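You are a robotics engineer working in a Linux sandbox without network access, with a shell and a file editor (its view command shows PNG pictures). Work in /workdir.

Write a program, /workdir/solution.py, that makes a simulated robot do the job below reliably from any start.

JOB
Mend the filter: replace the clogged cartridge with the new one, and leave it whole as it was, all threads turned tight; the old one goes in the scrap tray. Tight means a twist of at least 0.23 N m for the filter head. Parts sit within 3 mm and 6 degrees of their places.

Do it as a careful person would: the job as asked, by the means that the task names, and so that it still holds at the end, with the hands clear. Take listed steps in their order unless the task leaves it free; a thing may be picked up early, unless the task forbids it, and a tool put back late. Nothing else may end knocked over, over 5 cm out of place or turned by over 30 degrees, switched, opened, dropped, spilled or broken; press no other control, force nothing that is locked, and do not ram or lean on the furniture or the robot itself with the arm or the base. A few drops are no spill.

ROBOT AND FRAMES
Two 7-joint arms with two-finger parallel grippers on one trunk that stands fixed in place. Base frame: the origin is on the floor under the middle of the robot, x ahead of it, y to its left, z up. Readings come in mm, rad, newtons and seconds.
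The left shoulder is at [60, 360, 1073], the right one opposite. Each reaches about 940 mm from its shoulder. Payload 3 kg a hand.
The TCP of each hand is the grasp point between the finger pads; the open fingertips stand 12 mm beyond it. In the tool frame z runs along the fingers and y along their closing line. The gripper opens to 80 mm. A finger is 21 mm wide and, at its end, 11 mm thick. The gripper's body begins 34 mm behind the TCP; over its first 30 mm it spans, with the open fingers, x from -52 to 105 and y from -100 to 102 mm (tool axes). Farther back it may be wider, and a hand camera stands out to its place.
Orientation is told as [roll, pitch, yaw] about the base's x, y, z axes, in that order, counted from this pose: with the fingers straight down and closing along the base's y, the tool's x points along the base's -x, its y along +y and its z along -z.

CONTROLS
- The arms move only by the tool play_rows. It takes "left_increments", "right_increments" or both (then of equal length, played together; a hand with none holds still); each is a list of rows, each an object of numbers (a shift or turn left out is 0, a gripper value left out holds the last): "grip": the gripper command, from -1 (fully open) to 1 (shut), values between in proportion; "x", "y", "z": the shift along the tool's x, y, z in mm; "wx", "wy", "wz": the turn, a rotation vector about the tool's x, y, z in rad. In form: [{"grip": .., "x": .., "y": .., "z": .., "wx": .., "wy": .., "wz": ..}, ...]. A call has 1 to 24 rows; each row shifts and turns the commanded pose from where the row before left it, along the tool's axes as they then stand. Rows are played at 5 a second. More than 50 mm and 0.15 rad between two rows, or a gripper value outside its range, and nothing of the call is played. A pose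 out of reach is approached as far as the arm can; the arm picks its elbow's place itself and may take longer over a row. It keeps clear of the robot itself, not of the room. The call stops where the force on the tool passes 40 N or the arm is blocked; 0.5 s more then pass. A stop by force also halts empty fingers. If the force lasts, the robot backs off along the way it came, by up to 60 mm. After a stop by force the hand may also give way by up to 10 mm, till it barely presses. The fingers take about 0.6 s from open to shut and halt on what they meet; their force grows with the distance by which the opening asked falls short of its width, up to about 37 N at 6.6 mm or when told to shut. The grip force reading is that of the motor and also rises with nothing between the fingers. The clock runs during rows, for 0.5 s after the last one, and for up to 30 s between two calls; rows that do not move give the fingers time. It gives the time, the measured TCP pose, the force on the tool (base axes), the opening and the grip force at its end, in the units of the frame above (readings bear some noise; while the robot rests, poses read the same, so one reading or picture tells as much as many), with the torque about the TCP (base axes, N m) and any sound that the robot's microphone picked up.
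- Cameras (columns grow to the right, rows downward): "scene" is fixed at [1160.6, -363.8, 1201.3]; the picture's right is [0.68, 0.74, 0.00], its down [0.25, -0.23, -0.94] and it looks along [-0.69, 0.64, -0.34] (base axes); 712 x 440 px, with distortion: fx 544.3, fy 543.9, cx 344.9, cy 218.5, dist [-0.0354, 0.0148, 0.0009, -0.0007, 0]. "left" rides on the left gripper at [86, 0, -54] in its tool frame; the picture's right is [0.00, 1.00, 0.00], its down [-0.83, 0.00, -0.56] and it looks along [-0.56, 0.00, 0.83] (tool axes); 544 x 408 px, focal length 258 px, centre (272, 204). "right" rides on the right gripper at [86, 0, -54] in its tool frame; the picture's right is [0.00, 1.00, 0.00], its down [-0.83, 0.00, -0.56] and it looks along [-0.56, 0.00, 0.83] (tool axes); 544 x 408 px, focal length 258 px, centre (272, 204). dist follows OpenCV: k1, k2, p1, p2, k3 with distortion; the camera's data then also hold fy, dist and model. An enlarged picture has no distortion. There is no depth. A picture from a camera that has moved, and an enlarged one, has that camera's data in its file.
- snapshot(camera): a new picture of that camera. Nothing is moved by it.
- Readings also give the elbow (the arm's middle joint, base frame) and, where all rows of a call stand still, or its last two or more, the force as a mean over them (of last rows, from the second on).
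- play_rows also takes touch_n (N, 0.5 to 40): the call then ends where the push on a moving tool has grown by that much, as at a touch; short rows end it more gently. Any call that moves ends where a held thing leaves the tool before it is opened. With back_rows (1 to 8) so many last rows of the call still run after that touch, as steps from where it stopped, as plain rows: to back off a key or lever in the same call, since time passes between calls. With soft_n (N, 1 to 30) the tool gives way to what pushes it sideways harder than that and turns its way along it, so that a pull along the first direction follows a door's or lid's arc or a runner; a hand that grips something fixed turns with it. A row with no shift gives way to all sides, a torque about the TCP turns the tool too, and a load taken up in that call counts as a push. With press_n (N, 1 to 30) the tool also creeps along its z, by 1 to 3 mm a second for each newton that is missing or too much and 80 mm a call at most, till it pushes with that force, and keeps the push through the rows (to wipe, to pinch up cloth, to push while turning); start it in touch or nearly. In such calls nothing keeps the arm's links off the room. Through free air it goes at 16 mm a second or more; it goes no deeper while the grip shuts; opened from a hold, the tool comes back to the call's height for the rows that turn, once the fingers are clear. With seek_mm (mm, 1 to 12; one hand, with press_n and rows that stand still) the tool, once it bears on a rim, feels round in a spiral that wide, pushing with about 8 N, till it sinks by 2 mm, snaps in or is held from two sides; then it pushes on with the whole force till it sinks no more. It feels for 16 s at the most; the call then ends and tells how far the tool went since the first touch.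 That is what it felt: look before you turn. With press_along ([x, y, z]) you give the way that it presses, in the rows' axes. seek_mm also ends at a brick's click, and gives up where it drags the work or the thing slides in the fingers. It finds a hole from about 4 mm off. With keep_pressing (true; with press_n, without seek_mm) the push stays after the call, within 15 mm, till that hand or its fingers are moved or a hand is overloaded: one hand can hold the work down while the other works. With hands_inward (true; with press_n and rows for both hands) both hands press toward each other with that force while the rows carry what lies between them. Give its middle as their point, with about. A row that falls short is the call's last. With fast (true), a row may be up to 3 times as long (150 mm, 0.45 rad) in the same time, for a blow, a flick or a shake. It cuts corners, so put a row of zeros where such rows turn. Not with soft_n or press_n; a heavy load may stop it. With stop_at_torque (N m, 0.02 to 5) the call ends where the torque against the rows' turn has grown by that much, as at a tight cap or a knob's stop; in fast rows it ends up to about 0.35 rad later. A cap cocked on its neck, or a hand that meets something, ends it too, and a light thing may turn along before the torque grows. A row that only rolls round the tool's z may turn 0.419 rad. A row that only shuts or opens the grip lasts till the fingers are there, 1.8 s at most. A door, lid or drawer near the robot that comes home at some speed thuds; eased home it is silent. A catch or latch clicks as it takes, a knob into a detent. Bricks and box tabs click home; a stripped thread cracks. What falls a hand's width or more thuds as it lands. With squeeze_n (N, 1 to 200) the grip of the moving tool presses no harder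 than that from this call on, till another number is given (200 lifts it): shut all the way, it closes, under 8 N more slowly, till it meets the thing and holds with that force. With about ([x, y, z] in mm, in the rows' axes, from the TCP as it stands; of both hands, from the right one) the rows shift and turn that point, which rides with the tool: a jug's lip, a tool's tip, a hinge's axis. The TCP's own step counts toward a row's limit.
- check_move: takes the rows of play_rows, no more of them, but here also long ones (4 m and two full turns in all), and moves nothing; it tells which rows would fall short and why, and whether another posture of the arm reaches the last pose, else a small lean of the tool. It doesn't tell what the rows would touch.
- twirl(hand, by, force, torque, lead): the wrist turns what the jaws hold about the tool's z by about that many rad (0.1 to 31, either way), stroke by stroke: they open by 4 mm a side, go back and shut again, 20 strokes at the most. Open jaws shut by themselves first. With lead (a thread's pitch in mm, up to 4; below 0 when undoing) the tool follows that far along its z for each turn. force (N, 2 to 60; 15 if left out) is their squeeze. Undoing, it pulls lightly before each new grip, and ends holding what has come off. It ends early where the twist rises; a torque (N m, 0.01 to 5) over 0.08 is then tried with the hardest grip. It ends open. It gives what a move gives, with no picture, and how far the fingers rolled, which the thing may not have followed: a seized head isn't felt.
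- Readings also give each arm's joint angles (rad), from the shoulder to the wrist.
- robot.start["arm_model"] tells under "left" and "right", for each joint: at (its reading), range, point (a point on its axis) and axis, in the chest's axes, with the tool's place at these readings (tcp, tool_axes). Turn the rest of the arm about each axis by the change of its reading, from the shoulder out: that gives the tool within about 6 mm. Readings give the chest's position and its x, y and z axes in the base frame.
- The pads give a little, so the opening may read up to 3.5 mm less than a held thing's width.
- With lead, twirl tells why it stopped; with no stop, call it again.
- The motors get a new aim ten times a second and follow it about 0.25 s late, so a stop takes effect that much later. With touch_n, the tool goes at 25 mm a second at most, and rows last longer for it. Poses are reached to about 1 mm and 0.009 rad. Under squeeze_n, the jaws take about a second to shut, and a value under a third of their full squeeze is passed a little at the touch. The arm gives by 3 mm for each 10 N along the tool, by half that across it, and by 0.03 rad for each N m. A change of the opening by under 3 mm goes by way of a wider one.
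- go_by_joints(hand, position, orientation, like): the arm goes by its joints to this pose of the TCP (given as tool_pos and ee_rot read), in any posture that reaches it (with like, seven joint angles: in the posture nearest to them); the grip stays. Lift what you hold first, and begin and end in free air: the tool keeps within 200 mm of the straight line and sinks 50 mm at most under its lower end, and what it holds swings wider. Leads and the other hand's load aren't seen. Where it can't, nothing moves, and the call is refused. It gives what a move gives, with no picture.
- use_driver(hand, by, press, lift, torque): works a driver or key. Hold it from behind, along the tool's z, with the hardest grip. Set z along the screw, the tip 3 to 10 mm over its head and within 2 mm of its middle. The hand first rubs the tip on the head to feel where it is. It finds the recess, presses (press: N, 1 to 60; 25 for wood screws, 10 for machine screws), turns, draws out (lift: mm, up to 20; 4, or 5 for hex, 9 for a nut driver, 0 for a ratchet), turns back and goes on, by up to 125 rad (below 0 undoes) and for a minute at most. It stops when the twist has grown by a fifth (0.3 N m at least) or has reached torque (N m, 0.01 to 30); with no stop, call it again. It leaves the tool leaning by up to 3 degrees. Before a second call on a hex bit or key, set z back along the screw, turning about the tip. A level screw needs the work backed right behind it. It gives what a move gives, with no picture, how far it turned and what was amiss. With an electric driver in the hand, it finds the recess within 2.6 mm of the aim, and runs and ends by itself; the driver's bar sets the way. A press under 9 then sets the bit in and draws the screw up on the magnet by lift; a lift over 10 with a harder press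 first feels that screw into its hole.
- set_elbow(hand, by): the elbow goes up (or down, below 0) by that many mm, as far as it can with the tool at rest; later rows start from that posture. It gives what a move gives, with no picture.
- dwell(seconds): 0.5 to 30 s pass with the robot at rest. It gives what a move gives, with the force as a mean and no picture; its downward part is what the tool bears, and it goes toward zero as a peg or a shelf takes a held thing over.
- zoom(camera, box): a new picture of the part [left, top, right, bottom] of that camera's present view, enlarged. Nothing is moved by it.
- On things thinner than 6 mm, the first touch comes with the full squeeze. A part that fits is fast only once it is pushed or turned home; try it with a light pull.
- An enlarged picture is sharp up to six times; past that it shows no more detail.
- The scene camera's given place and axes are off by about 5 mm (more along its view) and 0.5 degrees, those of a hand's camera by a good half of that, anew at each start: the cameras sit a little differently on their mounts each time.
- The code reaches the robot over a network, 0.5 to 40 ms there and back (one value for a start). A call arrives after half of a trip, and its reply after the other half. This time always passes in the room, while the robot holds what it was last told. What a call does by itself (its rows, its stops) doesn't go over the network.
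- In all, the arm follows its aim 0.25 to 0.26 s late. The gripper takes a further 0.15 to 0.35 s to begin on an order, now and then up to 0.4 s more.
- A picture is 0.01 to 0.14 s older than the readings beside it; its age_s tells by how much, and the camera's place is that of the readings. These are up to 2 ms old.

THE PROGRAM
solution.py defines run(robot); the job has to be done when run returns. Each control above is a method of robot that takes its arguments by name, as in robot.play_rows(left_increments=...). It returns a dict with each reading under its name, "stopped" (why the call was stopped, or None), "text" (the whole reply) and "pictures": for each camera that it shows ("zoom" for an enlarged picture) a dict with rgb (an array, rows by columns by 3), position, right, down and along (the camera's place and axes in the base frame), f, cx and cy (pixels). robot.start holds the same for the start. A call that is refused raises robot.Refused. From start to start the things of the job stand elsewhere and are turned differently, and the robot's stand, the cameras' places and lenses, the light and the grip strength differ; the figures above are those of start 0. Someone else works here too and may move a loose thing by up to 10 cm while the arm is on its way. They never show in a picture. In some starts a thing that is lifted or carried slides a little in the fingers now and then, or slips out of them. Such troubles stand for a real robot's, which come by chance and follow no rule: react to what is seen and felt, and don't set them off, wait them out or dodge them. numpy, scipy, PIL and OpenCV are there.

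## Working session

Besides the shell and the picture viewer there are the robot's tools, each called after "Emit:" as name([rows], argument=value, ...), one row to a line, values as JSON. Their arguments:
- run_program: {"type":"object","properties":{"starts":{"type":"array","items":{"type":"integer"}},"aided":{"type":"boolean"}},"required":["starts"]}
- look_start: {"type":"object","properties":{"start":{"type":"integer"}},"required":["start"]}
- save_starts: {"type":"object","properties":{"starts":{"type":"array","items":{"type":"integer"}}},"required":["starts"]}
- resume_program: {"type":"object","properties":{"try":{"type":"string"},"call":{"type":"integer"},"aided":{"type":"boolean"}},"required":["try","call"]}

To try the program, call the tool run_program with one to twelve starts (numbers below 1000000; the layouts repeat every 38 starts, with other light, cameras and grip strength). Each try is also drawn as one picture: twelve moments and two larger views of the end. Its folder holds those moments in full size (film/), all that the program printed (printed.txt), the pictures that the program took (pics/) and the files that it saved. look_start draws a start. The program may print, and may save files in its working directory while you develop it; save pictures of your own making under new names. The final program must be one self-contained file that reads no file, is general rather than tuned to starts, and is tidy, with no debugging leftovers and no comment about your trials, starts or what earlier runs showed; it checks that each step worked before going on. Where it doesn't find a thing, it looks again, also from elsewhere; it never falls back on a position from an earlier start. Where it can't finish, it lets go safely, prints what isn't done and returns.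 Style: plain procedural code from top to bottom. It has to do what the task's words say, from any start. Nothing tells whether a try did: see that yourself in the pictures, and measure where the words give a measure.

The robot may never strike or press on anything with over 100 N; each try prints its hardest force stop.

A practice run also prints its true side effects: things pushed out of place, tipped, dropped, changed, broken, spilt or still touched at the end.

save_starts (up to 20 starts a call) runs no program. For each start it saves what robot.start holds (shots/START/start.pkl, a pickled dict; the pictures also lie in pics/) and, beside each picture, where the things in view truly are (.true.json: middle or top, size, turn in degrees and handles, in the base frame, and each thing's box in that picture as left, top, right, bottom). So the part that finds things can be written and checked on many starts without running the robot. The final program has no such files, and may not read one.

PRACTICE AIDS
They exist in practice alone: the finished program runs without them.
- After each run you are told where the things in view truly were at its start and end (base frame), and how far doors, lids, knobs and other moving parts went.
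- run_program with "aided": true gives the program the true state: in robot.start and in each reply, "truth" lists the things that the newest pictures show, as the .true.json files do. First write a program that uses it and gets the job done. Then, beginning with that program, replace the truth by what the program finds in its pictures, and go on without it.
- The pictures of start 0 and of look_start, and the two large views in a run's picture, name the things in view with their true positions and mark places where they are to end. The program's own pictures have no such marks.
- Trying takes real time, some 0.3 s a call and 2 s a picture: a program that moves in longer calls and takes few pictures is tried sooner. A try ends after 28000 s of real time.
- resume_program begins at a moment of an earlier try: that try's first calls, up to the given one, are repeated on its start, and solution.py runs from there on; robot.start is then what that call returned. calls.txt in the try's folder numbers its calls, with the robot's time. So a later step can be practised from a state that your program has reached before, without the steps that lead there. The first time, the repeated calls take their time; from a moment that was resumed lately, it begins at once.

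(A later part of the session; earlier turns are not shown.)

View /workdir/v/scene0.png

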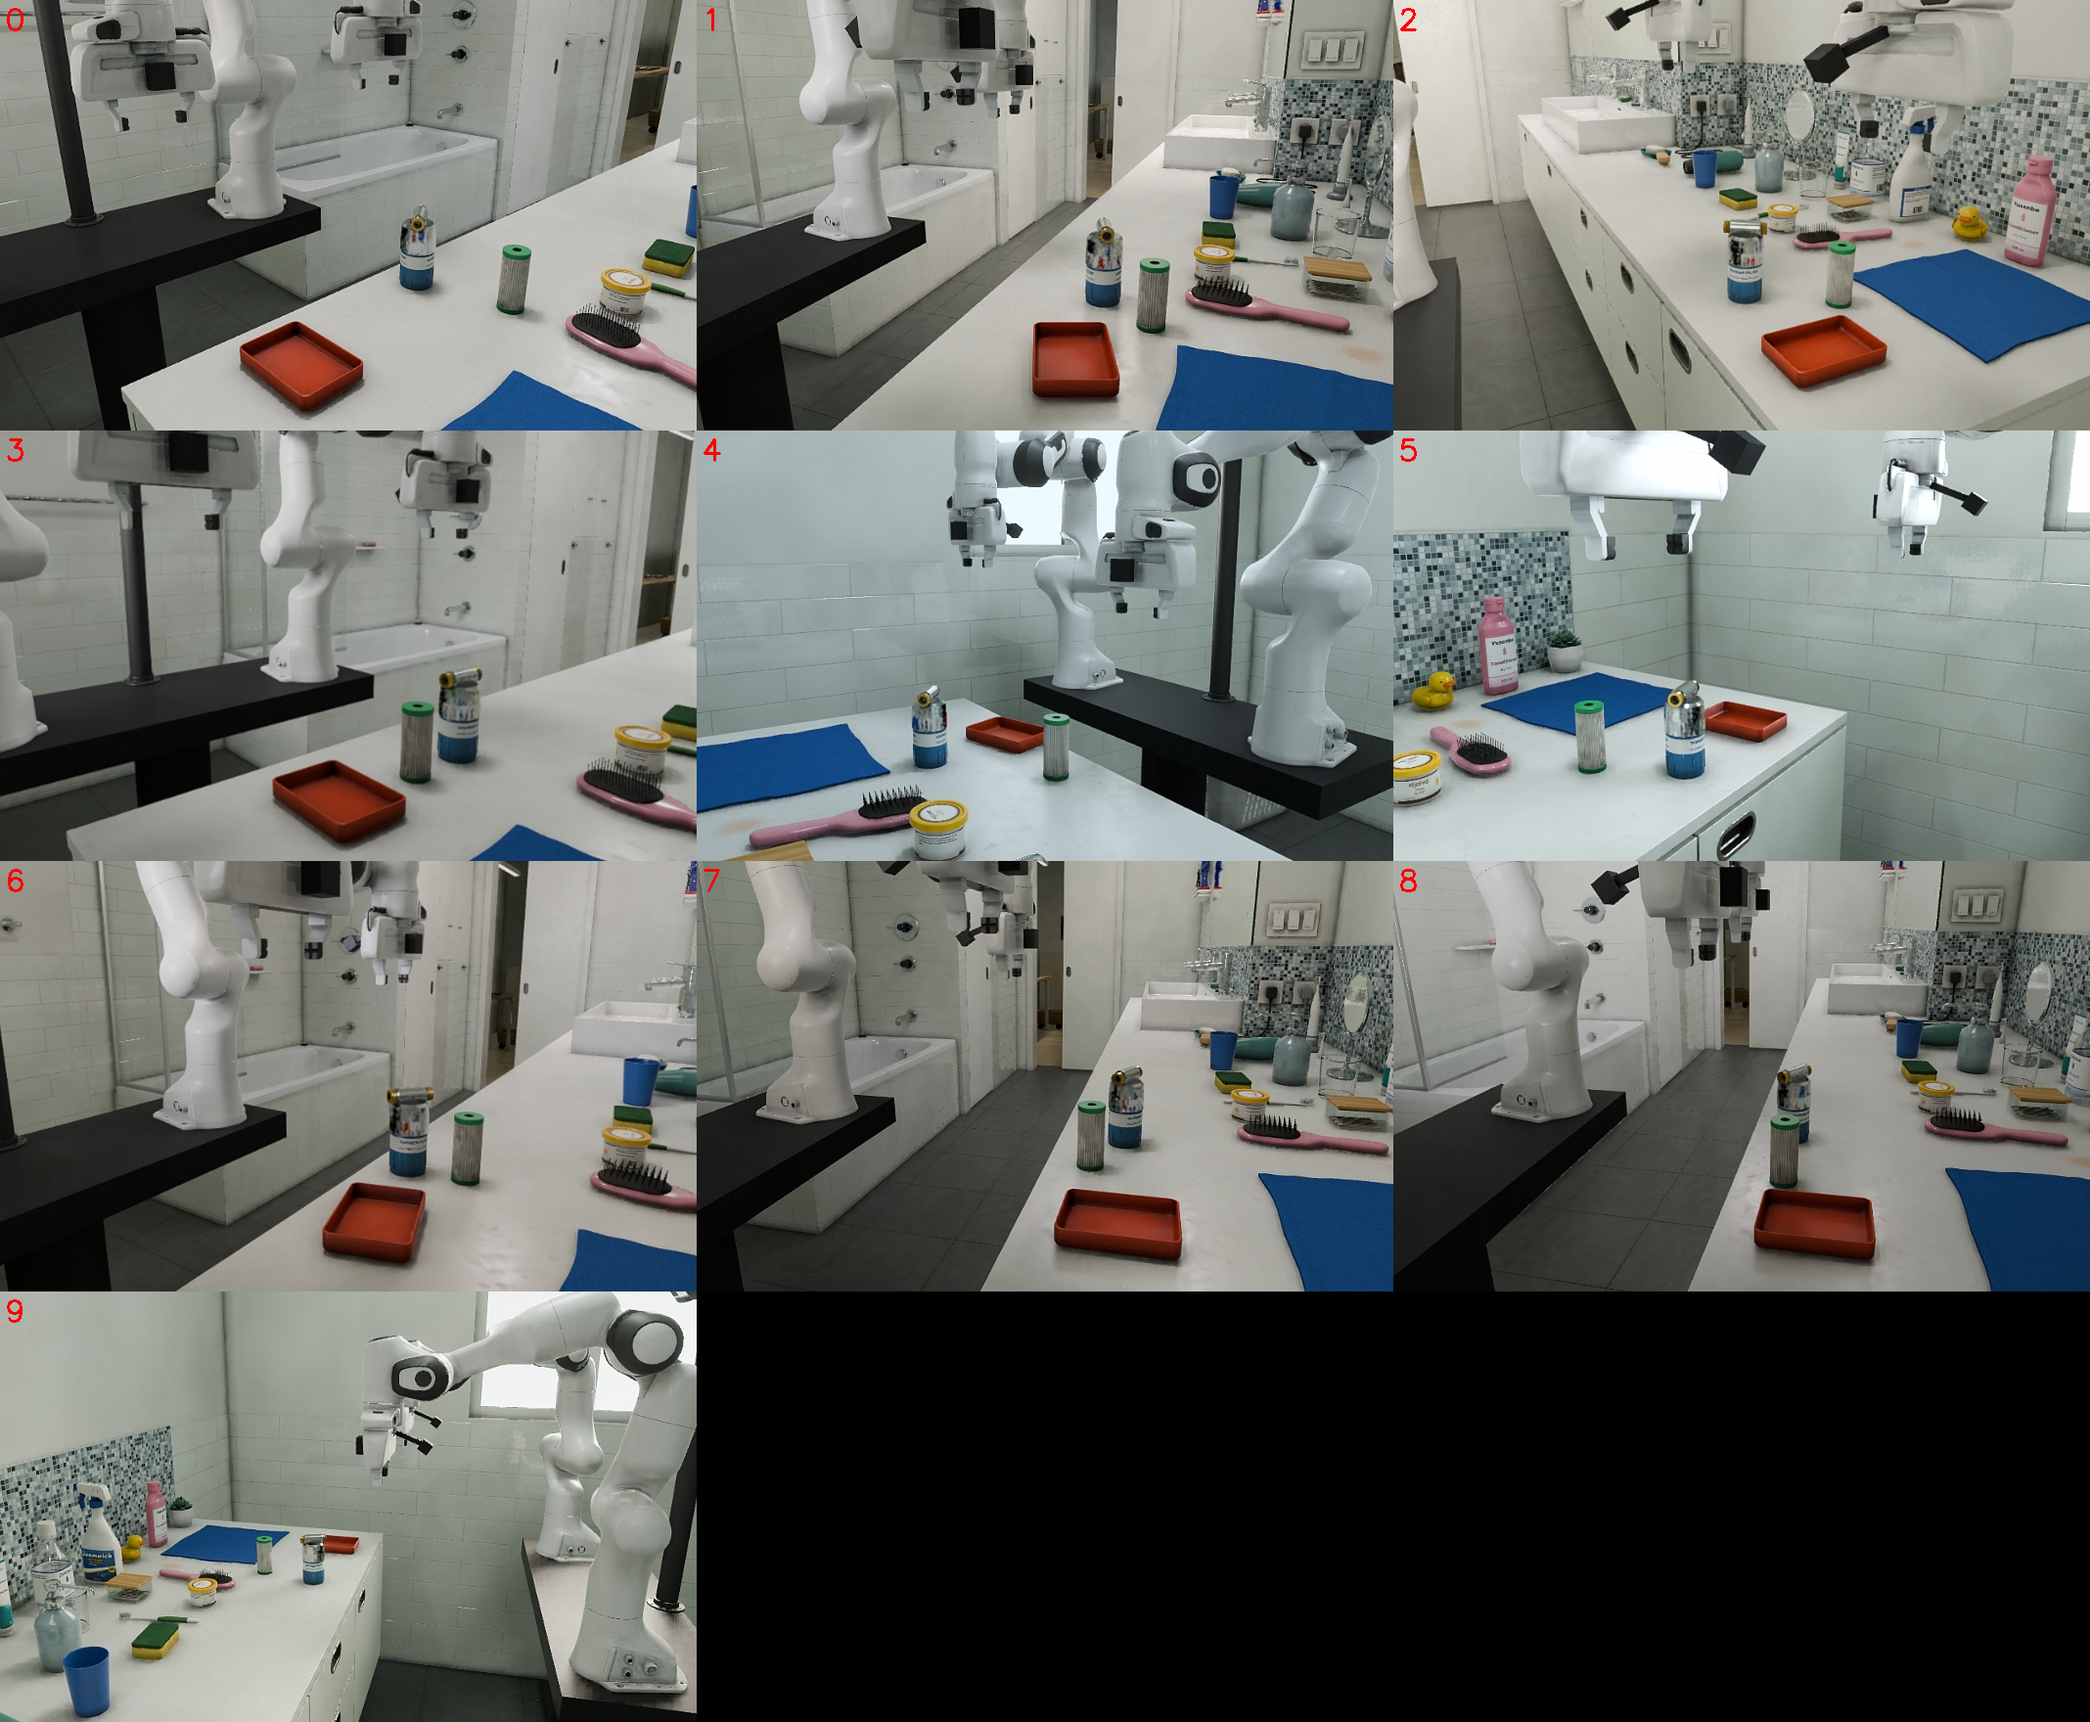

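```bash
cd /workdir; cat > lib.py <<'EOF'
import numpy as np, cv2, json
from scipy.spatial.transform import Rotation as Rot
R0=np.diag([-1.,1.,-1.])
def rot_of(rpy): return Rot.from_euler('xyz',rpy).as_matrix()@R0
def rpy_of(R): return Rot.from_matrix(R@R0.T).as_euler('xyz')
def Rz(a): return Rot.from_rotvec([0,0,a]).as_matrix()
def Ry(a): return Rot.from_rotvec([0,a,0]).as_matrix()
def Rx(a): return Rot.from_rotvec([a,0,0]).as_matrix()
def project(pic,P):
    d=np.atleast_2d(P)-pic['position']
    x=d@pic['right']/(d@pic['along']); y=d@pic['down']/(d@pic['along'])
    if 'dist' in pic:
        k1,k2,p1,p2,k3=pic['dist']; r2=x*x+y*y; g=1+k1*r2+k2*r2*r2+k3*r2**3
        x,y=x*g+2*p1*x*y+p2*(r2+2*x*x), y*g+p1*(r2+2*y*y)+2*p2*x*y
    return np.stack([pic['cx']+pic['f']*x,pic['cy']+pic.get('fy',pic['f'])*y],1)
def pose(r,h): return np.array(r[h+'_tool_pos'],float),rot_of(r[h+'_ee_rot'])
def rows_to(p0,R0_,p1,R1,step=45,turn=0.14,grip=None,n=None):
    rv=Rot.from_matrix(R0_.T@R1).as_rotvec()
    n=n or max(1,int(np.ceil(max(np.linalg.norm(p1-p0)/step,np.linalg.norm(rv)/turn))))
    rows=[]
    for i in range(n):
        R=R0_@Rot.from_rotvec(rv*i/n).as_matrix()
        d=R.T@(p1-p0)/n
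        row=dict(zip(['x','y','z','wx','wy','wz'],map(float,[*d,*(rv/n)])))
        if grip is not None: row['grip']=grip
        rows.append(row)
    return rows
S={}
def upd(r):
    S['r']=r
    return r
def move(robot,h,p,R=None,step=45,turn=0.14,grip=None,**kw):
    p0,Ra=pose(S['r'],h)
    rows=rows_to(p0,Ra,np.array(p,float),Ra if R is None else R,step,turn,grip)
    for i in range(0,len(rows),24):
        r=upd(robot.play_rows(**{h+'_increments':rows[i:i+24]},**kw))
        if r['stopped']: print('STOPPED',r['stopped']); break
    return r
def brief(r,h):
    return ' '.join(f"{k}={r.get(h+'_'+k)}" for k in ['tool_pos','ee_rot','force','moment','opening','finger_force','joint angles'])+f" t={r['clock']} stopped={r['stopped']}"
def truth(r,name):
    T=r['truth']
    if isinstance(T,dict): T=T.get('things',T)
    for t in T:
        if t['name']==name: return t
def zoom_at(robot,cam,pic,P,half):
    u=project(pic,P)[0]; h=half*pic['f']/((np.array(P)-pic['position'])@pic['along'])
    H,W=pic['rgb'].shape[:2]
    box=[int(max(0,u[0]-h*W/H)),int(max(0,u[1]-h)),int(min(W,u[0]+h*W/H)),int(min(H,u[1]+h))]
    return robot.zoom(camera=cam,box=box)
EOF
cat > mk.sh <<'EOF'
#!/bin/bash
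cat lib.py $1 > solution.py
EOF
chmod +x mk.sh
cat > e1.py <<'EOF'
def run(robot):
    r=upd(robot.start)
    print(r['truth'])
    b=np.array(truth(r,'filter bowl')['centre']); c=np.array(truth(r,'new cartridge')['centre'])
    z=zoom_at(robot,'scene',r['pictures']['scene'],b+[0,0,28],85)
    print(z['text'], z.keys(), {k:v for k,v in z['pictures']['zoom'].items() if k!='rgb'}, z['pictures']['zoom']['rgb'].shape)
    zoom_at(robot,'scene',r['pictures']['scene'],c,70)
    r=move(robot,'left',[b[0]-90,b[1],960]); print(r['text'],r.keys(),r['pictures'].keys())
    s=robot.snapshot(camera='left'); print(s['text'])
    zoom_at(robot,'left',s['pictures']['left'],b+[0,0,28],85)
    r=move(robot,'left',[b[0],b[1],980]); print(r['text'])
    s=robot.snapshot(camera='left')
    zoom_at(robot,'left',s['pictures']['left'],b+[0,0,60],70)
    r=move(robot,'left',[c[0],c[1],980]); print(r['text'])
    s=robot.snapshot(camera='left')
    zoom_at(robot,'left',s['pictures']['left'],c,70)
EOF
./mk.sh e1.py
```

```text
(no output)
```

Emit:
run_program(starts=[0], aided=true)

```text
start 0: the program ran to its end; ended at 5 s after 11 calls; force stops 0; side effects: none; picture: runs/003_start0/film.png
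truly, at the start (base frame, mm): filter bowl middle [656.0, 282.0, 819.0], turned -55.0 degrees; new cartridge middle [811.0, 323.0, 830.0], turned -14.0 degrees; filter head middle [656.0, 282.0, 879.0], turned -55.0 degrees; tray top [710.0, -15.0, 784.0], turned 0.0 degrees; scrap tray middle [710.0, -15.0, 792.0], turned 0.0 degrees
truly, at the end (base frame, mm): filter bowl middle [656.0, 282.0, 819.0], turned -55.0 degrees; new cartridge middle [811.0, 323.0, 830.0], turned -14.0 degrees; filter head middle [656.0, 282.0, 879.0], turned -55.0 degrees; tray top [710.0, -15.0, 784.0], turned 0.0 degrees; lid middle [930.0, 450.0, 828.0], turned -90.0 degrees; body butter jar middle [930.0, 450.0, 805.0], turned -90.0 degrees; hairbrush middle [1010.0, 329.0, 800.0], turned 172.0 degrees; toothbrush middle [990.0, 560.0, 788.0], turned 8.0 degrees; cotton bud box lid middle [1125.0, 460.0, 821.0], turned 0.0 degrees; cotton bud middle [1123.0, 446.0, 786.0], turned 0.0 degrees; cotton bud middle [1127.0, 440.0, 786.0], turned 0.0 degrees; cotton bud box middle [1125.0, 460.0, 800.0], turned 0.0 degrees; right upper drawer middle [764.0, 500.0, 633.0], slid to 0.0 (shut 0.0, open 410.0); cotton bud middle [1123.0, 463.0, 786.0], turned 0.0 degrees; cotton bud middle [1125.0, 469.0, 786.0], turned 0.0 degrees; scrap tray middle [710.0, -15.0, 792.0], turned 0.0 degrees
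truly, parts that move: right upper drawer slides from 0 (shut) to 410 (open) mm: 0 at the start, 0 to 0 on the way, 0 at the end
left_finger_force: 0.0
left_joint angles: [0.079, 0.044, 0.08, 2.332, -0.007, 0.77, 0.164]
left_elbow: [157.1, 346.5, 1384.9]
right_tool_pos: [408.2, -39.0, 1071.8]
right_ee_rot: [0.0, 0.0, 0.0]
right_force: [0.0, -0.3, -0.1]
right_moment: [0.03, -0.03, -0.02]
right_opening: 80.0
right_finger_force: 0.0
right_joint angles: [-0.054, -0.304, 0.752, 2.307, 0.234, 1.07, 0.56]
right_elbow: [23.8, -300.3, 1393.5]
left joints allow a turn about the tool's z of: [3.665, -1.92]
chest position: [-0.4, 0.1, 1073.0]
chest axes: [[1.0, 0.0, 0.0002], [0.0, 1.0, 0.0], [-0.0002, 0.0, 1.0]] dict_keys(['stopped', 'text', 'clock', 'left_tool_pos', 'left_ee_rot', 'left_force', 'left_moment', 'left_opening', 'left_finger_force', 'left_joint angles', 'left_elbow', 'right_tool_pos', 'right_ee_rot', 'right_force', 'right_moment', 'right_opening', 'right_finger_force', 'right_joint angles', 'right_elbow', "left joints allow a turn about the tool's z of", 'chest position', 'chest axes', 'truth', 'pictures']) dict_keys([])
taken
clock: 2.9
left_tool_pos: [659.1, 284.0, 981.4]
left_ee_rot: [0.0, 0.003, 0.0]
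left_force: [-0.4, -1.2, 0.9]
left_moment: [0.0, -0.01, -0.04]
left_opening: 80.1
left_finger_force: 0.1
left_joint angles: [0.065, 0.264, 0.065, 1.962, -0.021, 0.92, 0.14]
left_elbow: [220.0, 342.6, 1356.1]
right_tool_pos: [408.3, -39.1, 1071.7]
right_ee_rot: [0.0, 0.0, 0.0]
right_force: [0.3, -0.1, -0.9]
right_moment: [0.0, -0.02, 0.01]
right_opening: 80.0
right_finger_force: 0.1
right_joint angles: [-0.054, -0.304, 0.752, 2.307, 0.234, 1.07, 0.56]
right_elbow: [23.8, -300.3, 1393.5]
left joints allow a turn about the tool's z of: [3.84, -1.92]
chest position: [-0.4, 0.1, 1073.0]
chest axes: [[1.0, 0.0, 0.0001], [0.0, 1.0, 0.0], [-0.0001, 0.0, 1.0]]
clock: 4.5
left_tool_pos: [810.8, 322.5, 978.9]
left_ee_rot: [0.0, 0.003, 0.0]
left_force: [0.4, -0.2, 0.5]
left_moment: [-0.02, 0.01, 0.03]
left_opening: 80.1
left_finger_force: 0.0
left_joint angles: [0.026, 0.752, 0.037, 1.187, -0.026, 1.204, 0.061]
left_elbow: [334.3, 351.1, 1244.3]
right_tool_pos: [408.8, -39.1, 1071.6]
right_ee_rot: [0.0, 0.0, 0.0]
right_force: [-0.2, -0.4, -1.0]
right_moment: [0.02, 0.01, 0.01]
right_opening: 80.0
right_finger_force: 0.1
right_joint angles: [-0.054, -0.304, 0.752, 2.307, 0.234, 1.07, 0.56]
right_elbow: [23.8, -300.3, 1393.5]
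left joints allow a turn about the tool's z of: [4.014, -2.094]
chest position: [-0.0, 0.1, 1073.0]
chest axes: [[1.0, 0.0, -0.0002], [0.0, 1.0, 0.0], [0.0002, 0.0, 1.0]]
```

```bash
cd /workdir; ls -R runs/003_start0; cat runs/003_start0/calls.txt; head -c 3500 runs/003_start0/printed.txt | cut -c1-900
```

```text
runs/003_start0:
calls.txt
film
film.png
pics
printed.txt
solution.py

runs/003_start0/film:
00_0s.png
01_0s.png
02_0s.png
03_0s.png
04_0s.png
05_0s.png
06_5s.png
07_5s.png
08_5s.png
09_5s.png
10_5s.png
11_5s.png

runs/003_start0/pics:
000_left.json
000_left.png
000_right.json
000_right.png
000_scene.json
000_scene.png
001_zoom.json
001_zoom.png
002_zoom.json
002_zoom.png
004_left.json
004_left.png
005_zoom.json
005_zoom.png
007_left.json
007_left.png
008_zoom.json
008_zoom.png
010_left.json
010_left.png
011_zoom.json
011_zoom.png
1 0.1 s zoom
2 0.1 s zoom
3 1.7 s play_rows
4 1.7 s snapshot
5 1.8 s zoom
6 2.9 s play_rows
7 3.0 s snapshot
8 3.0 s zoom
9 4.5 s play_rows
10 4.5 s snapshot
11 4.5 s zoom
[{'name': 'filter bowl', 'centre': [656.0, 282.0, 819.0], 'size': [56.0, 56.0, 78.0], 'yaw': -55.0, 'tilt': 0, 'foot_top_z': [780.0, 858.0]}, {'name': 'new cartridge', 'centre': [811.0, 323.0, 830.0], 'size': [42.0, 42.0, 100.0], 'yaw': -14.0, 'tilt': 0, 'foot_top_z': [780.0, 880.0]}, {'name': 'filter head', 'centre': [656.0, 282.0, 879.0], 'size': [68.0, 58.0, 68.0], 'yaw': -55.0, 'tilt': 0, 'foot_top_z': [845.0, 913.0]}, {'name': 'tray', 'top': [710.0, -15.0, 784.0], 'size': [134.0, 94.0], 'yaw': 0.0}, {'name': 'scrap tray', 'centre': [710.0, -15.0, 792.0], 'size': [140.0, 100.0, 25.0], 'yaw': 0.0, 'tilt': 0, 'foot_top_z': [780.0, 805.0]}]
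4.17 times; it has an f, cx and cy of its own dict_keys(['stopped', 'text', '4.17 times; it has an f, cx and cy of its own', 'truth', 'pictures']) {'position': array([1160.6, -363.8, 1201.3]), 'right': array([0.678 , 0.7351, 0.    ]), 'down': array([ 0.2491, -0.2297, -0.9408]), 'along': array([-0.6916,  0.6379, -0.3388]), 'f': 2269.7, 'cx': 16.1, 'cy': 70.5, 'age_s': 0.077} (443, 712, 3)
clock: 1.7
left_tool_pos: [562.8, 279.7, 958.5]
left_ee_rot: [0.002, 0.003, 0.0]
left_force: [-0.4, 0.4, 0.5]
left_moment: [0.03, -0.03, 0.01]
left_opening: 80.1
left_finger_force: 0.0
left_joint angles: [0.079, 0.044, 0.08, 2.332, -0.007, 0.77, 0.164]
left_elbow: [157.1, 346.5, 1384.9]
right_tool_pos: [408.2, -39.0, 1071.8]
right_ee_rot: [0.0, 0.0, 0.0]
right_force: [0.0, -0.3, -0.1]
right_moment: [0.03, -0.03, -0.02]
right_opening: 80.0
right_finger_force: 0.0
right_joint angles: [-0.054, -0.304, 0.752, 2.307, 0.234, 1.07, 0.56]
right_elbow: [23.8, -300.3, 1393.5]
left joints allow a turn about the tool's z of: [3.665, -1.92]
chest position: [-0.4, 0.1, 1073.0]
chest axes: [[1.0, 0.0, 0.0002], [0.0, 1.0, 0.0], [-0.0002, 0.0, 1.0]] dict_keys(['stopped', 'text', 'clock', 'left_tool_pos', 'left_ee_rot', 'left_force', 'left_moment', 'left_opening', 'left_finger_force', 'left_joint angles', 'left_elbow', 'right_tool_pos', 'right_ee_rot', 'right_force', 'right_moment', 'right_opening', 'right_finger_force', 'right_joint angles', 'right_elbow', "left joints allow a turn about the tool's z of", 'chest position', 'chest axes', 'truth', 'pictures']) dict_keys([])
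taken
clock: 2.9
left_tool_pos: [659.1, 284.0, 981.4]
left_ee_rot: [0.0, 0.003, 0.0]
left_force: [-0.4, -1.2, 0.9]
left_moment: [0.0, -0.01, -0.04]
left_opening: 80.1
left_finger_force: 0.1
left_joint angles: [0.065, 0.264, 0.065, 1.962, -0.021, 0.92, 0.14]
left_elbow: [220.0, 342.6, 1356.1]
right_tool_pos: [408.3, -39.1, 1071.7]
right_ee_rot: [0.0, 0.0, 0.0]
right_force: [0.3, -0.1, -0.9]
right_moment: [0.0, -0.02, 0.01]
right_opening: 80.0
right_finger_force: 0.1
right_joint angles: [-0.054, -0.304, 0.752, 2.307, 0.234, 1.07, 0.56]
right_elbow: [23.8, -300.3, 1393.5]
left joints allow a turn about the tool's z of: [3.84, -1.92]
chest position: [-0.4, 0.1, 1073.0]
chest axes: [[1.0, 0.0, 0.0001], [0.0, 1.0, 0.0], [-0.0001, 0.0, 1.0]]
clock: 4.5
left_tool_pos: [810.8, 322.5, 978.9]
left_ee_rot: [0.0, 0.003, 0.0]
left_force: [0.4, -0.2, 0.5]
left_moment: [-0.02, 0.01, 0.03]
left_opening: 80.1
left_finger_force: 0.0
left_joint angles: [0.026, 0.752, 0.037, 1.187, -0.026, 1.204, 0.061]
left_elbow: [334.3, 351.1, 1244.3]
right_tool_pos: [408.8, -39.1, 1071.6]
right_ee_rot: [0.0, 0.0, 0.0]
right_force: [-0.2, -0.4, -1.0]
right_moment: [0.02, 0.01, 0.01]
right_opening: 80.0
right_finger_force: 0.1
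right_joint angles: [-0.054, -0.304, 0.752, 2.307, 0.234, 1.07, 0.56]
righ
```

```bash
cd /workdir; cat > mont.py <<'EOF'
import sys,cv2,numpy as np,os
out=sys.argv[1]; cols=int(sys.argv[2]); w=int(sys.argv[3]); fs=sys.argv[4:]
ims=[]
for f in fs:
    a=cv2.imread(f); a=cv2.resize(a,(w,int(a.shape[0]*w/a.shape[1])),interpolation=cv2.INTER_AREA if w<a.shape[1] else cv2.INTER_CUBIC)
    p=f.split('/'); cv2.putText(a,(p[1] if len(p)>2 else '')+' '+p[-1][:-4],(3,14),0,0.45,(0,0,255),1); ims.append(a)
h=max(a.shape[0] for a in ims)
ims=[np.pad(a,((0,h-a.shape[0]),(0,0),(0,0))) for a in ims]
while len(ims)%cols: ims.append(ims[0]*0)
cv2.imwrite(out,np.vstack([np.hstack(ims[i:i+cols]) for i in range(0,len(ims),cols)]))
EOF
python3 mont.py v/a.png 3 640 runs/003_start0/pics/{001_zoom,002_zoom,005_zoom,008_zoom,011_zoom,007_left}.png
```

```text
(no output)
```

View /workdir/v/a.png

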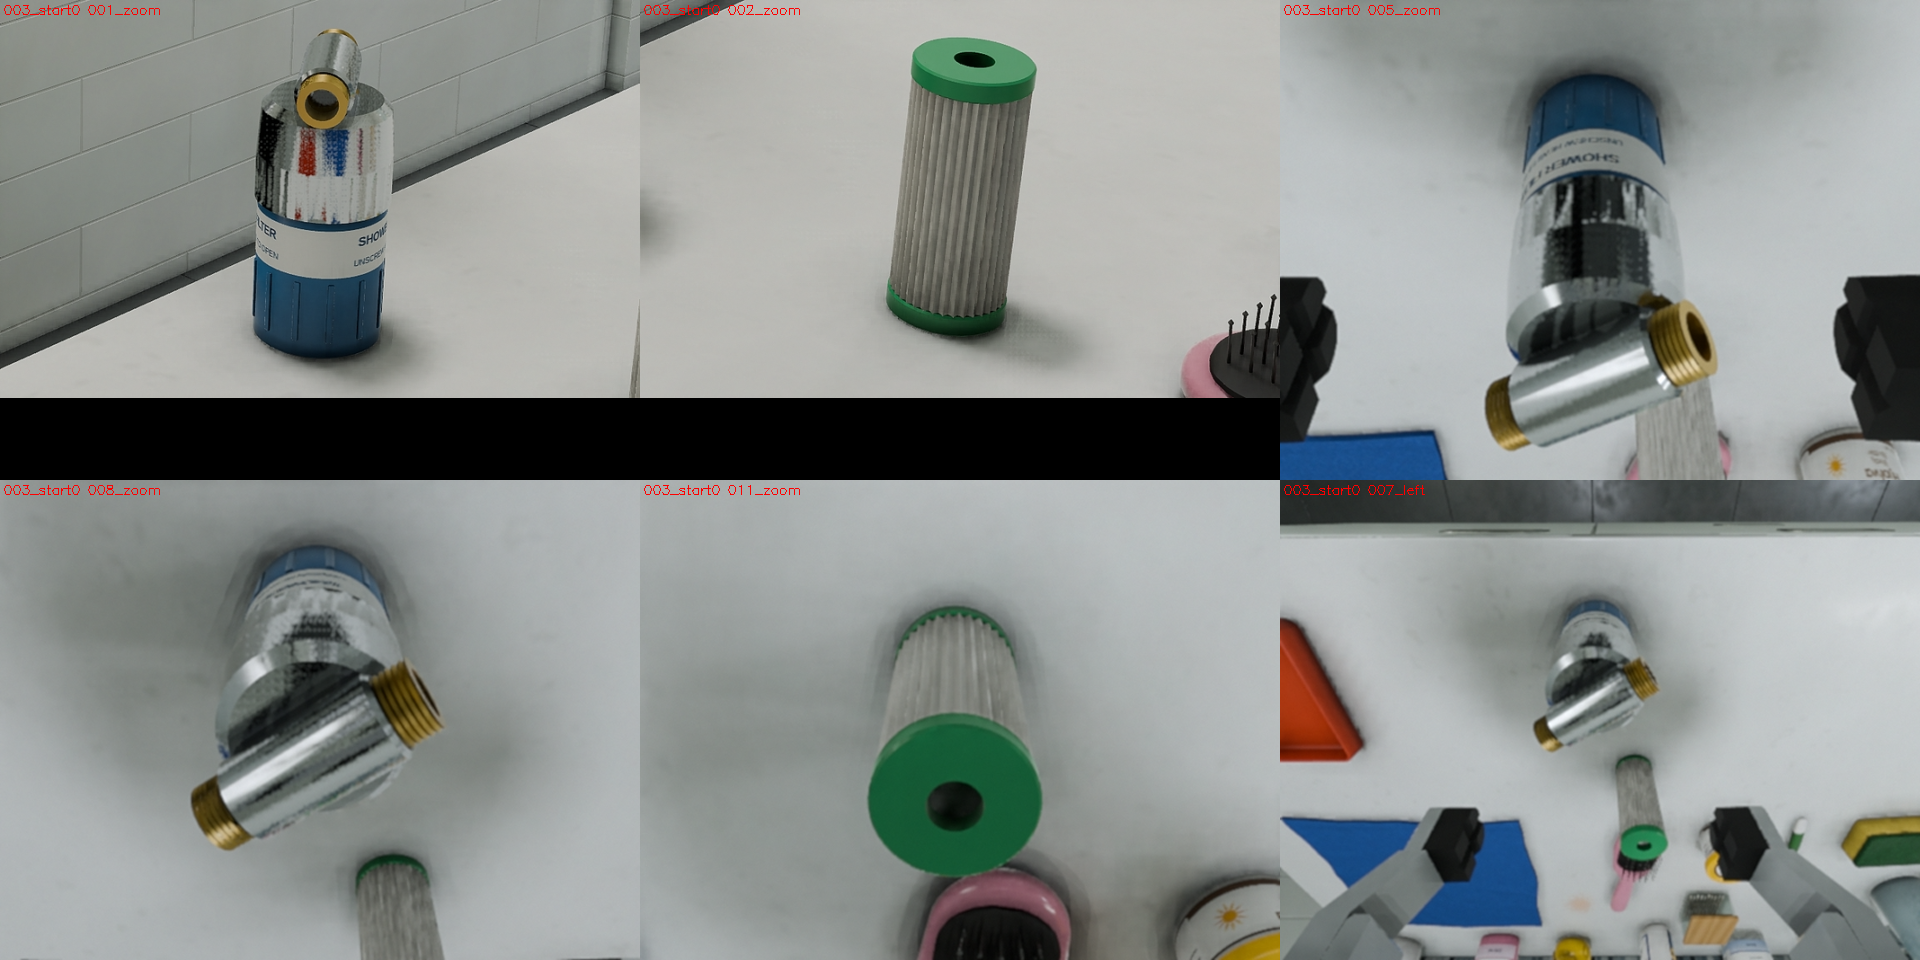

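```bash
cd /workdir; cat > e2.py <<'EOF'
def run(robot):
    r=upd(robot.start)
    sc=r['pictures']['scene']
    b=np.array(truth(r,'filter bowl')['centre']); yaw=np.radians(truth(r,'filter head')['yaw'])
    P=np.array([640,60,1040.])
    d=P-sc['position']; az=np.arctan2(d[1],d[0])
    for a in [az-np.pi/2, az-np.pi, 0+az-np.pi*1.5]:
        R=Rz(a)@R0
        r=move(robot,'right',P,R); r=upd(robot.dwell(seconds=0.5))
        print(brief(r,'right'))
        z=zoom_at(robot,'scene',sc,P+[0,0,50],100)
        p,R=pose(r,'right')
        json.dump([p.tolist(),R.tolist()],open(f'pose{a:.2f}.json','w'))
    move(robot,'right',[500,-200,1100],R0)
    R=Rz(yaw)@R0
    r=move(robot,'left',[b[0],b[1],960],R); r=upd(robot.dwell(seconds=0.5))
    r=move(robot,'left',[b[0],b[1],904],R,step=15,grip=-0.3); r=upd(robot.dwell(seconds=0.5)); print(brief(r,'left'))
    r=upd(robot.play_rows(left_increments=[{'grip':1}])); print(brief(r,'left'))
    robot.snapshot(camera='left'); zoom_at(robot,'scene',sc,b+[0,0,50],100)
    for i in range(3):
        r=upd(robot.play_rows(left_increments=[{'wz':-0.1}]*2)); print(brief(r,'left'))
        z=zoom_at(robot,'scene',sc,b+[0,0,50],100); print([(t['name'],t['yaw']) for t in z['truth']])
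    r=upd(robot.play_rows(left_increments=[{'wz':0.1}]*6)); print(brief(r,'left'))
    r=upd(robot.play_rows(left_increments=[{}]*6,press_n=28)); print(r['text'])
    for i in range(6):
        r=upd(robot.play_rows(left_increments=[{'wz':-0.1}]*2,press_n=28)); print(brief(r,'left'))
        z=zoom_at(robot,'scene',sc,b+[0,0,50],100); print([(t['name'],t['yaw']) for t in z['truth']])
EOF
./mk.sh e2.py
```

```text
(no output)
```

Emit:
run_program(starts=[0], aided=true)

```text
start 0: the program crashed; ended at 22 s after 19 calls; force stops 0; side effects: sf head is still touched; picture: runs/004_start0/film.png
truly, at the start (base frame, mm): filter bowl middle [656.0, 282.0, 819.0], turned -55.0 degrees; new cartridge middle [811.0, 323.0, 830.0], turned -14.0 degrees; filter head middle [656.0, 282.0, 879.0], turned -55.0 degrees; tray top [710.0, -15.0, 784.0], turned 0.0 degrees; scrap tray middle [710.0, -15.0, 792.0], turned 0.0 degrees
truly, at the end (base frame, mm): filter bowl middle [657.0, 282.0, 819.0], turned -44.0 degrees; new cartridge middle [811.0, 323.0, 830.0], turned -14.0 degrees; filter head middle [657.0, 282.0, 879.0], turned -44.0 degrees; tray top [710.0, -15.0, 784.0], turned 0.0 degrees; scrap tray middle [710.0, -15.0, 792.0], turned 0.0 degrees; lid middle [930.0, 450.0, 828.0], turned -90.0 degrees; body butter jar middle [930.0, 450.0, 805.0], turned -90.0 degrees; hairbrush middle [1010.0, 329.0, 800.0], turned 172.0 degrees; right upper drawer middle [764.0, 500.0, 633.0], slid to 0.0 (shut 0.0, open 410.0); toothbrush middle [990.0, 560.0, 788.0], turned 8.0 degrees; counter cupboard door middle [594.0, 39.0, 536.0], turned to 0.0 degrees (shut 0.0, open 105.0)
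truly, parts that move: right upper drawer slides from 0 (shut) to 410 (open) mm: 0 at the start, 0 to 0 on the way, 0 at the end; counter cupboard door turns from 0 (shut) to 105 (open) degrees: 0 at the start, 0 to 0 on the way, 0 at the end
tool_pos=[637.5, 60.9, 1038.1] ee_rot=[0.002, 0.0, 0.885] force=[-1.1, 0.6, 0.0] moment=[-0.01, -0.02, -0.01] opening=80.0 finger_force=0.1 joint angles=[0.131, 0.67, 0.705, 1.342, -0.431, 1.285, -0.037] t=3.0 stopped=None
tool_pos=[642.5, 58.8, 1043.2] ee_rot=[0.002, 0.002, -0.681] force=[-0.5, 0.1, -0.1] moment=[0.02, -0.04, -0.01] opening=80.0 finger_force=0.1 joint angles=[0.295, 0.609, 0.457, 1.328, -0.267, 1.264, 1.44] t=7.0 stopped=None
tool_pos=[640.7, 60.9, 1038.9] ee_rot=[0.005, -0.003, -1.969] force=[-0.4, 0.2, 0.6] moment=[0.0, 0.0, -0.03] opening=80.0 finger_force=0.1 joint angles=[1.372, 1.48, -1.876, 1.251, 1.574, 1.887, 2.077] t=11.1 stopped=None
tool_pos=[656.0, 282.6, 906.1] ee_rot=[0.002, -0.002, -0.96] force=[-0.5, 0.2, 0.0] moment=[-0.03, -0.02, 0.04] opening=52.0 finger_force=0.1 joint angles=[0.105, 0.368, 0.024, 2.025, -0.014, 0.745, -0.82] t=20.1 stopped=None
tool_pos=[655.9, 282.6, 906.1] ee_rot=[0.003, -0.002, -0.96] force=[0.9, 0.1, 0.4] moment=[0.05, -0.04, 0.0] opening=24.0 finger_force=37.0 joint angles=[0.106, 0.368, 0.024, 2.026, -0.016, 0.744, -0.82] t=21.2 stopped=None
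tool_pos=[656.9, 282.5, 906.2] ee_rot=[0.002, 0.0, -0.759] force=[0.9, -0.7, 1.7] moment=[-0.05, -0.1, 0.02] opening=24.0 finger_force=36.9 joint angles=[0.134, 0.372, -0.005, 2.019, 0.0, 0.749, -0.63] t=22.2 stopped=None
Traceback (most recent call last):
  File "solution.py", line 72, in run
    z=zoom_at(robot,'scene',sc,b+[0,0,50],100); print([(t['name'],t['yaw']) for t in z['truth']])
                                                                  ~^^^^^^^
KeyError: 'yaw'
```

```bash
cd /workdir; ls runs/004_start0 runs/004_start0/pics; cat > ov.py <<'EOF'
from lib import *
import glob
def load(f):
    p={k:(np.array(v) if isinstance(v,list) else v) for k,v in json.load(open(f[:-4]+'.json')).items()}
    p['rgb']=cv2.imread(f)[...,::-1].copy(); return p
if __name__=='__main__':
    zs=sorted(glob.glob('runs/004_start0/pics/*zoom.png'))[:2]
    out=[]
    for f,pf,ax in zip(zs,['pose0.89.json','pose-0.68.json'],[0,1]):
        pic=load(f); p,R=map(np.array,json.load(open(glob.glob('runs/004_start0/**/'+pf,recursive=True)[0])))
        a=cv2.resize(pic['rgb'][...,::-1],None,fx=1.5,fy=1.5)
        for u in range(-120,121,20):
            for w in range(-140,21,20):
                q=np.zeros(3); q[ax]=u; q[2]=w
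                x=project(pic,p+R@q)[0]*1.5
                cv2.circle(a,tuple(map(int,x)),2,(0,0,255) if u and w else (0,255,0),-1)
        out.append(a)
    cv2.imwrite('v/a.png',np.vstack(out))
EOF
python3 ov.py
```

```text
runs/004_start0:
calls.txt
film
film.png
pics
pose-0.68.json
pose-2.25.json
pose0.89.json
printed.txt
solution.py

runs/004_start0/pics:
000_left.json
000_left.png
000_right.json
000_right.png
000_scene.json
000_scene.png
003_zoom.json
003_zoom.png
007_zoom.json
007_zoom.png
011_zoom.json
011_zoom.png
019_left.json
019_left.png
020_zoom.json
020_zoom.png
023_zoom.json
023_zoom.png
```

View /workdir/v/a.png

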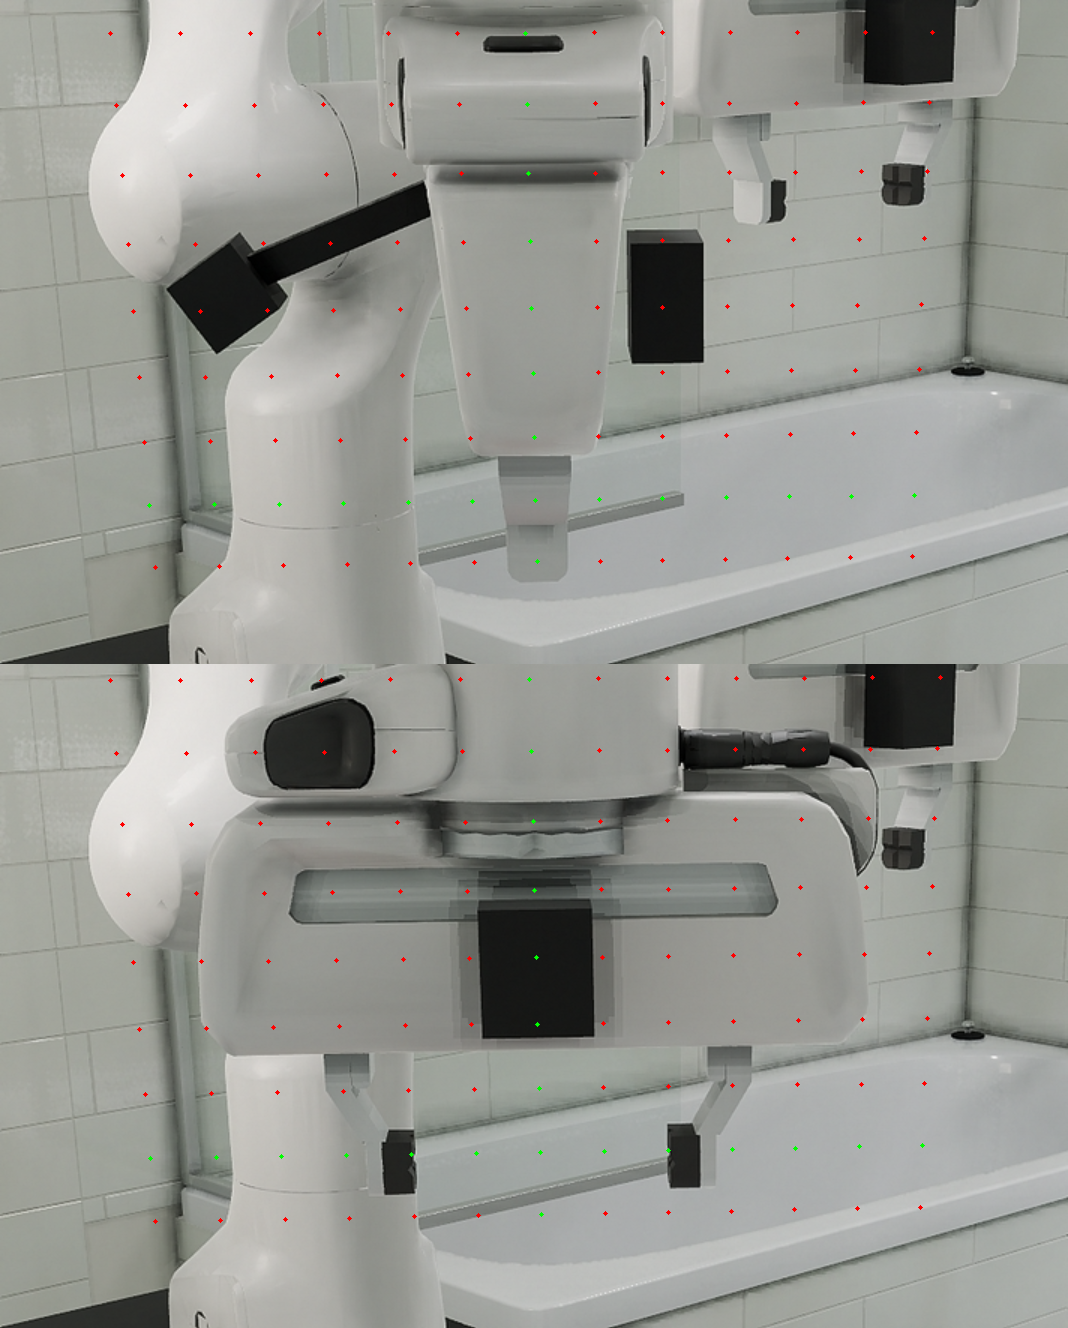

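```bash
cd /workdir; cat >> lib.py <<'EOF'
def tr(r,names=('filter bowl','filter head','clogged cartridge','new cartridge')):
    return ' | '.join(f"{t['name']} {t['centre']} yaw {t['yaw']} tilt {t['tilt']}" for t in r['truth'] if t['name'] in names)
def goto(robot,h,p,R=None,**kw):
    move(robot,h,p,R,**kw)
    return upd(robot.play_rows(**{h+'_increments':[{}]*2}))
EOF
cat > e3.py <<'EOF'
def run(robot):
    r=upd(robot.start)
    sc=r['pictures']['scene']
    b=np.array(truth(r,'filter bowl')['centre']); yaw=np.radians(truth(r,'filter head')['yaw'])
    R=Rz(yaw)@R0
    r=goto(robot,'left',[b[0],b[1],960],R)
    r=goto(robot,'left',[b[0],b[1],903],R,step=15,grip=-0.3); print(brief(r,'left'))
    r=upd(robot.play_rows(left_increments=[{'grip':1}])); print(brief(r,'left'))
    r=upd(robot.play_rows(left_increments=[{}]*6,press_n=30)); print(r['text'])
    for i in range(6):
        r=upd(robot.play_rows(left_increments=[{'wz':-0.05}]*3+[{}]*3,press_n=30)); print(brief(r,'left'))
        z=zoom_at(robot,'scene',sc,b+[0,0,50],100); print(tr(z))
EOF
./mk.sh e3.py
```

```text
(no output)
```

Emit:
run_program(starts=[0], aided=true)

```text
start 0: the program ran to its end; ended at 19 s after 18 calls; force stops 0; side effects: sf head is still touched; picture: runs/005_start0/film.png
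truly, at the start (base frame, mm): filter bowl middle [656.0, 282.0, 819.0], turned -55.0 degrees; new cartridge middle [811.0, 323.0, 830.0], turned -14.0 degrees; filter head middle [656.0, 282.0, 879.0], turned -55.0 degrees; tray top [710.0, -15.0, 784.0], turned 0.0 degrees; scrap tray middle [710.0, -15.0, 792.0], turned 0.0 degrees
truly, at the end (base frame, mm): filter bowl middle [660.0, 281.0, 819.0], turned -5.0 degrees; new cartridge middle [811.0, 323.0, 830.0], turned -14.0 degrees; filter head middle [660.0, 281.0, 879.0], turned -5.0 degrees; tray top [710.0, -15.0, 784.0], turned 0.0 degrees; scrap tray middle [710.0, -15.0, 792.0], turned 0.0 degrees; lid middle [930.0, 450.0, 828.0], turned -90.0 degrees; body butter jar middle [930.0, 450.0, 805.0], turned -90.0 degrees; hairbrush middle [1010.0, 329.0, 800.0], turned 172.0 degrees; right upper drawer middle [764.0, 500.0, 633.0], slid to 0.0 (shut 0.0, open 410.0); toothbrush middle [990.0, 560.0, 788.0], turned 8.0 degrees; counter cupboard door middle [594.0, 39.0, 536.0], turned to 0.0 degrees (shut 0.0, open 105.0)
truly, parts that move: right upper drawer slides from 0 (shut) to 410 (open) mm: 0 at the start, 0 to 0 on the way, 0 at the end; counter cupboard door turns from 0 (shut) to 105 (open) degrees: 0 at the start, 0 to 0 on the way, 0 at the end
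left joints allow a turn about the tool's z of: [3.491, -3.491]
chest position: [-0.8, -0.4, 1072.7]
chest axes: [[1.0, 0.0, 0.0008], [0.0, 1.0, 0.0003], [-0.0008, -0.0003, 1.0]]
tool_pos=[661.2, 278.2, 903.8] ee_rot=[0.012, -0.014, -0.817] force=[-4.8, -2.8, 29.9] moment=[0.07, 0.04, -0.04] opening=23.9 finger_force=37.3 joint angles=[0.131, 0.384, 0.005, 2.012, -0.002, 0.728, -0.681] t=9.8 stopped=None
filter bowl [659.0, 280.0, 819.0] yaw -47.0 tilt 0 | new cartridge [811.0, 323.0, 830.0] yaw -14.0 tilt 0 | filter head [660.0, 280.0, 879.0] yaw -47.0 tilt 0
tool_pos=[662.8, 279.5, 903.6] ee_rot=[0.016, -0.014, -0.67] force=[0.4, -0.9, 30.2] moment=[-0.05, 0.0, -0.15] opening=23.9 finger_force=37.0 joint angles=[0.154, 0.387, -0.023, 2.009, 0.005, 0.726, -0.539] t=11.5 stopped=None
filter bowl [661.0, 281.0, 819.0] yaw -39.0 tilt 0 | new cartridge [811.0, 323.0, 830.0] yaw -14.0 tilt 0 | filter head [661.0, 281.0, 879.0] yaw -39.0 tilt 0
tool_pos=[662.8, 280.2, 903.5] ee_rot=[0.012, -0.018, -0.522] force=[0.5, -0.1, 28.9] moment=[-0.09, -0.01, -0.14] opening=23.9 finger_force=37.2 joint angles=[0.176, 0.386, -0.045, 2.011, 0.019, 0.724, -0.403] t=13.3 stopped=None
filter bowl [661.0, 282.0, 819.0] yaw -30.0 tilt 0 | new cartridge [811.0, 323.0, 830.0] yaw -14.0 tilt 0 | filter head [661.0, 281.0, 879.0] yaw -30.0 tilt 0
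tool_pos=[662.4, 280.4, 903.4] ee_rot=[0.009, -0.017, -0.367] force=[-1.8, 1.2, 29.8] moment=[0.02, 0.2, -0.14] opening=23.9 finger_force=36.6 joint angles=[0.199, 0.387, -0.07, 2.011, 0.035, 0.726, -0.258] t=15.1 stopped=None
filter bowl [660.0, 281.0, 819.0] yaw -21.0 tilt 0 | new cartridge [811.0, 323.0, 830.0] yaw -14.0 tilt 0 | filter head [660.0, 281.0, 879.0] yaw -21.0 tilt 0
tool_pos=[661.9, 280.4, 903.4] ee_rot=[0.005, -0.019, -0.22] force=[-0.9, 0.0, 28.8] moment=[0.06, 0.18, -0.17] opening=23.9 finger_force=37.1 joint angles=[0.223, 0.387, -0.094, 2.012, 0.047, 0.726, -0.12] t=16.9 stopped=None
filter bowl [660.0, 281.0, 819.0] yaw -13.0 tilt 0 | new cartridge [811.0, 323.0, 830.0] yaw -14.0 tilt 0 | filter head [660.0, 281.0, 879.0] yaw -13.0 tilt 0
tool_pos=[662.3, 280.8, 903.3] ee_rot=[-0.001, -0.021, -0.072] force=[0.2, 1.3, 31.1] moment=[0.11, 0.06, -0.2] opening=23.9 finger_force=37.3 joint angles=[0.243, 0.389, -0.115, 2.011, 0.066, 0.726, 0.014] t=18.8 stopped=None
filter bowl [660.0, 281.0, 819.0] yaw -5.0 tilt 0 | new cartridge [811.0, 323.0, 830.0] yaw -14.0 tilt 0 | filter head [660.0, 281.0, 879.0] yaw -5.0 tilt 0
```

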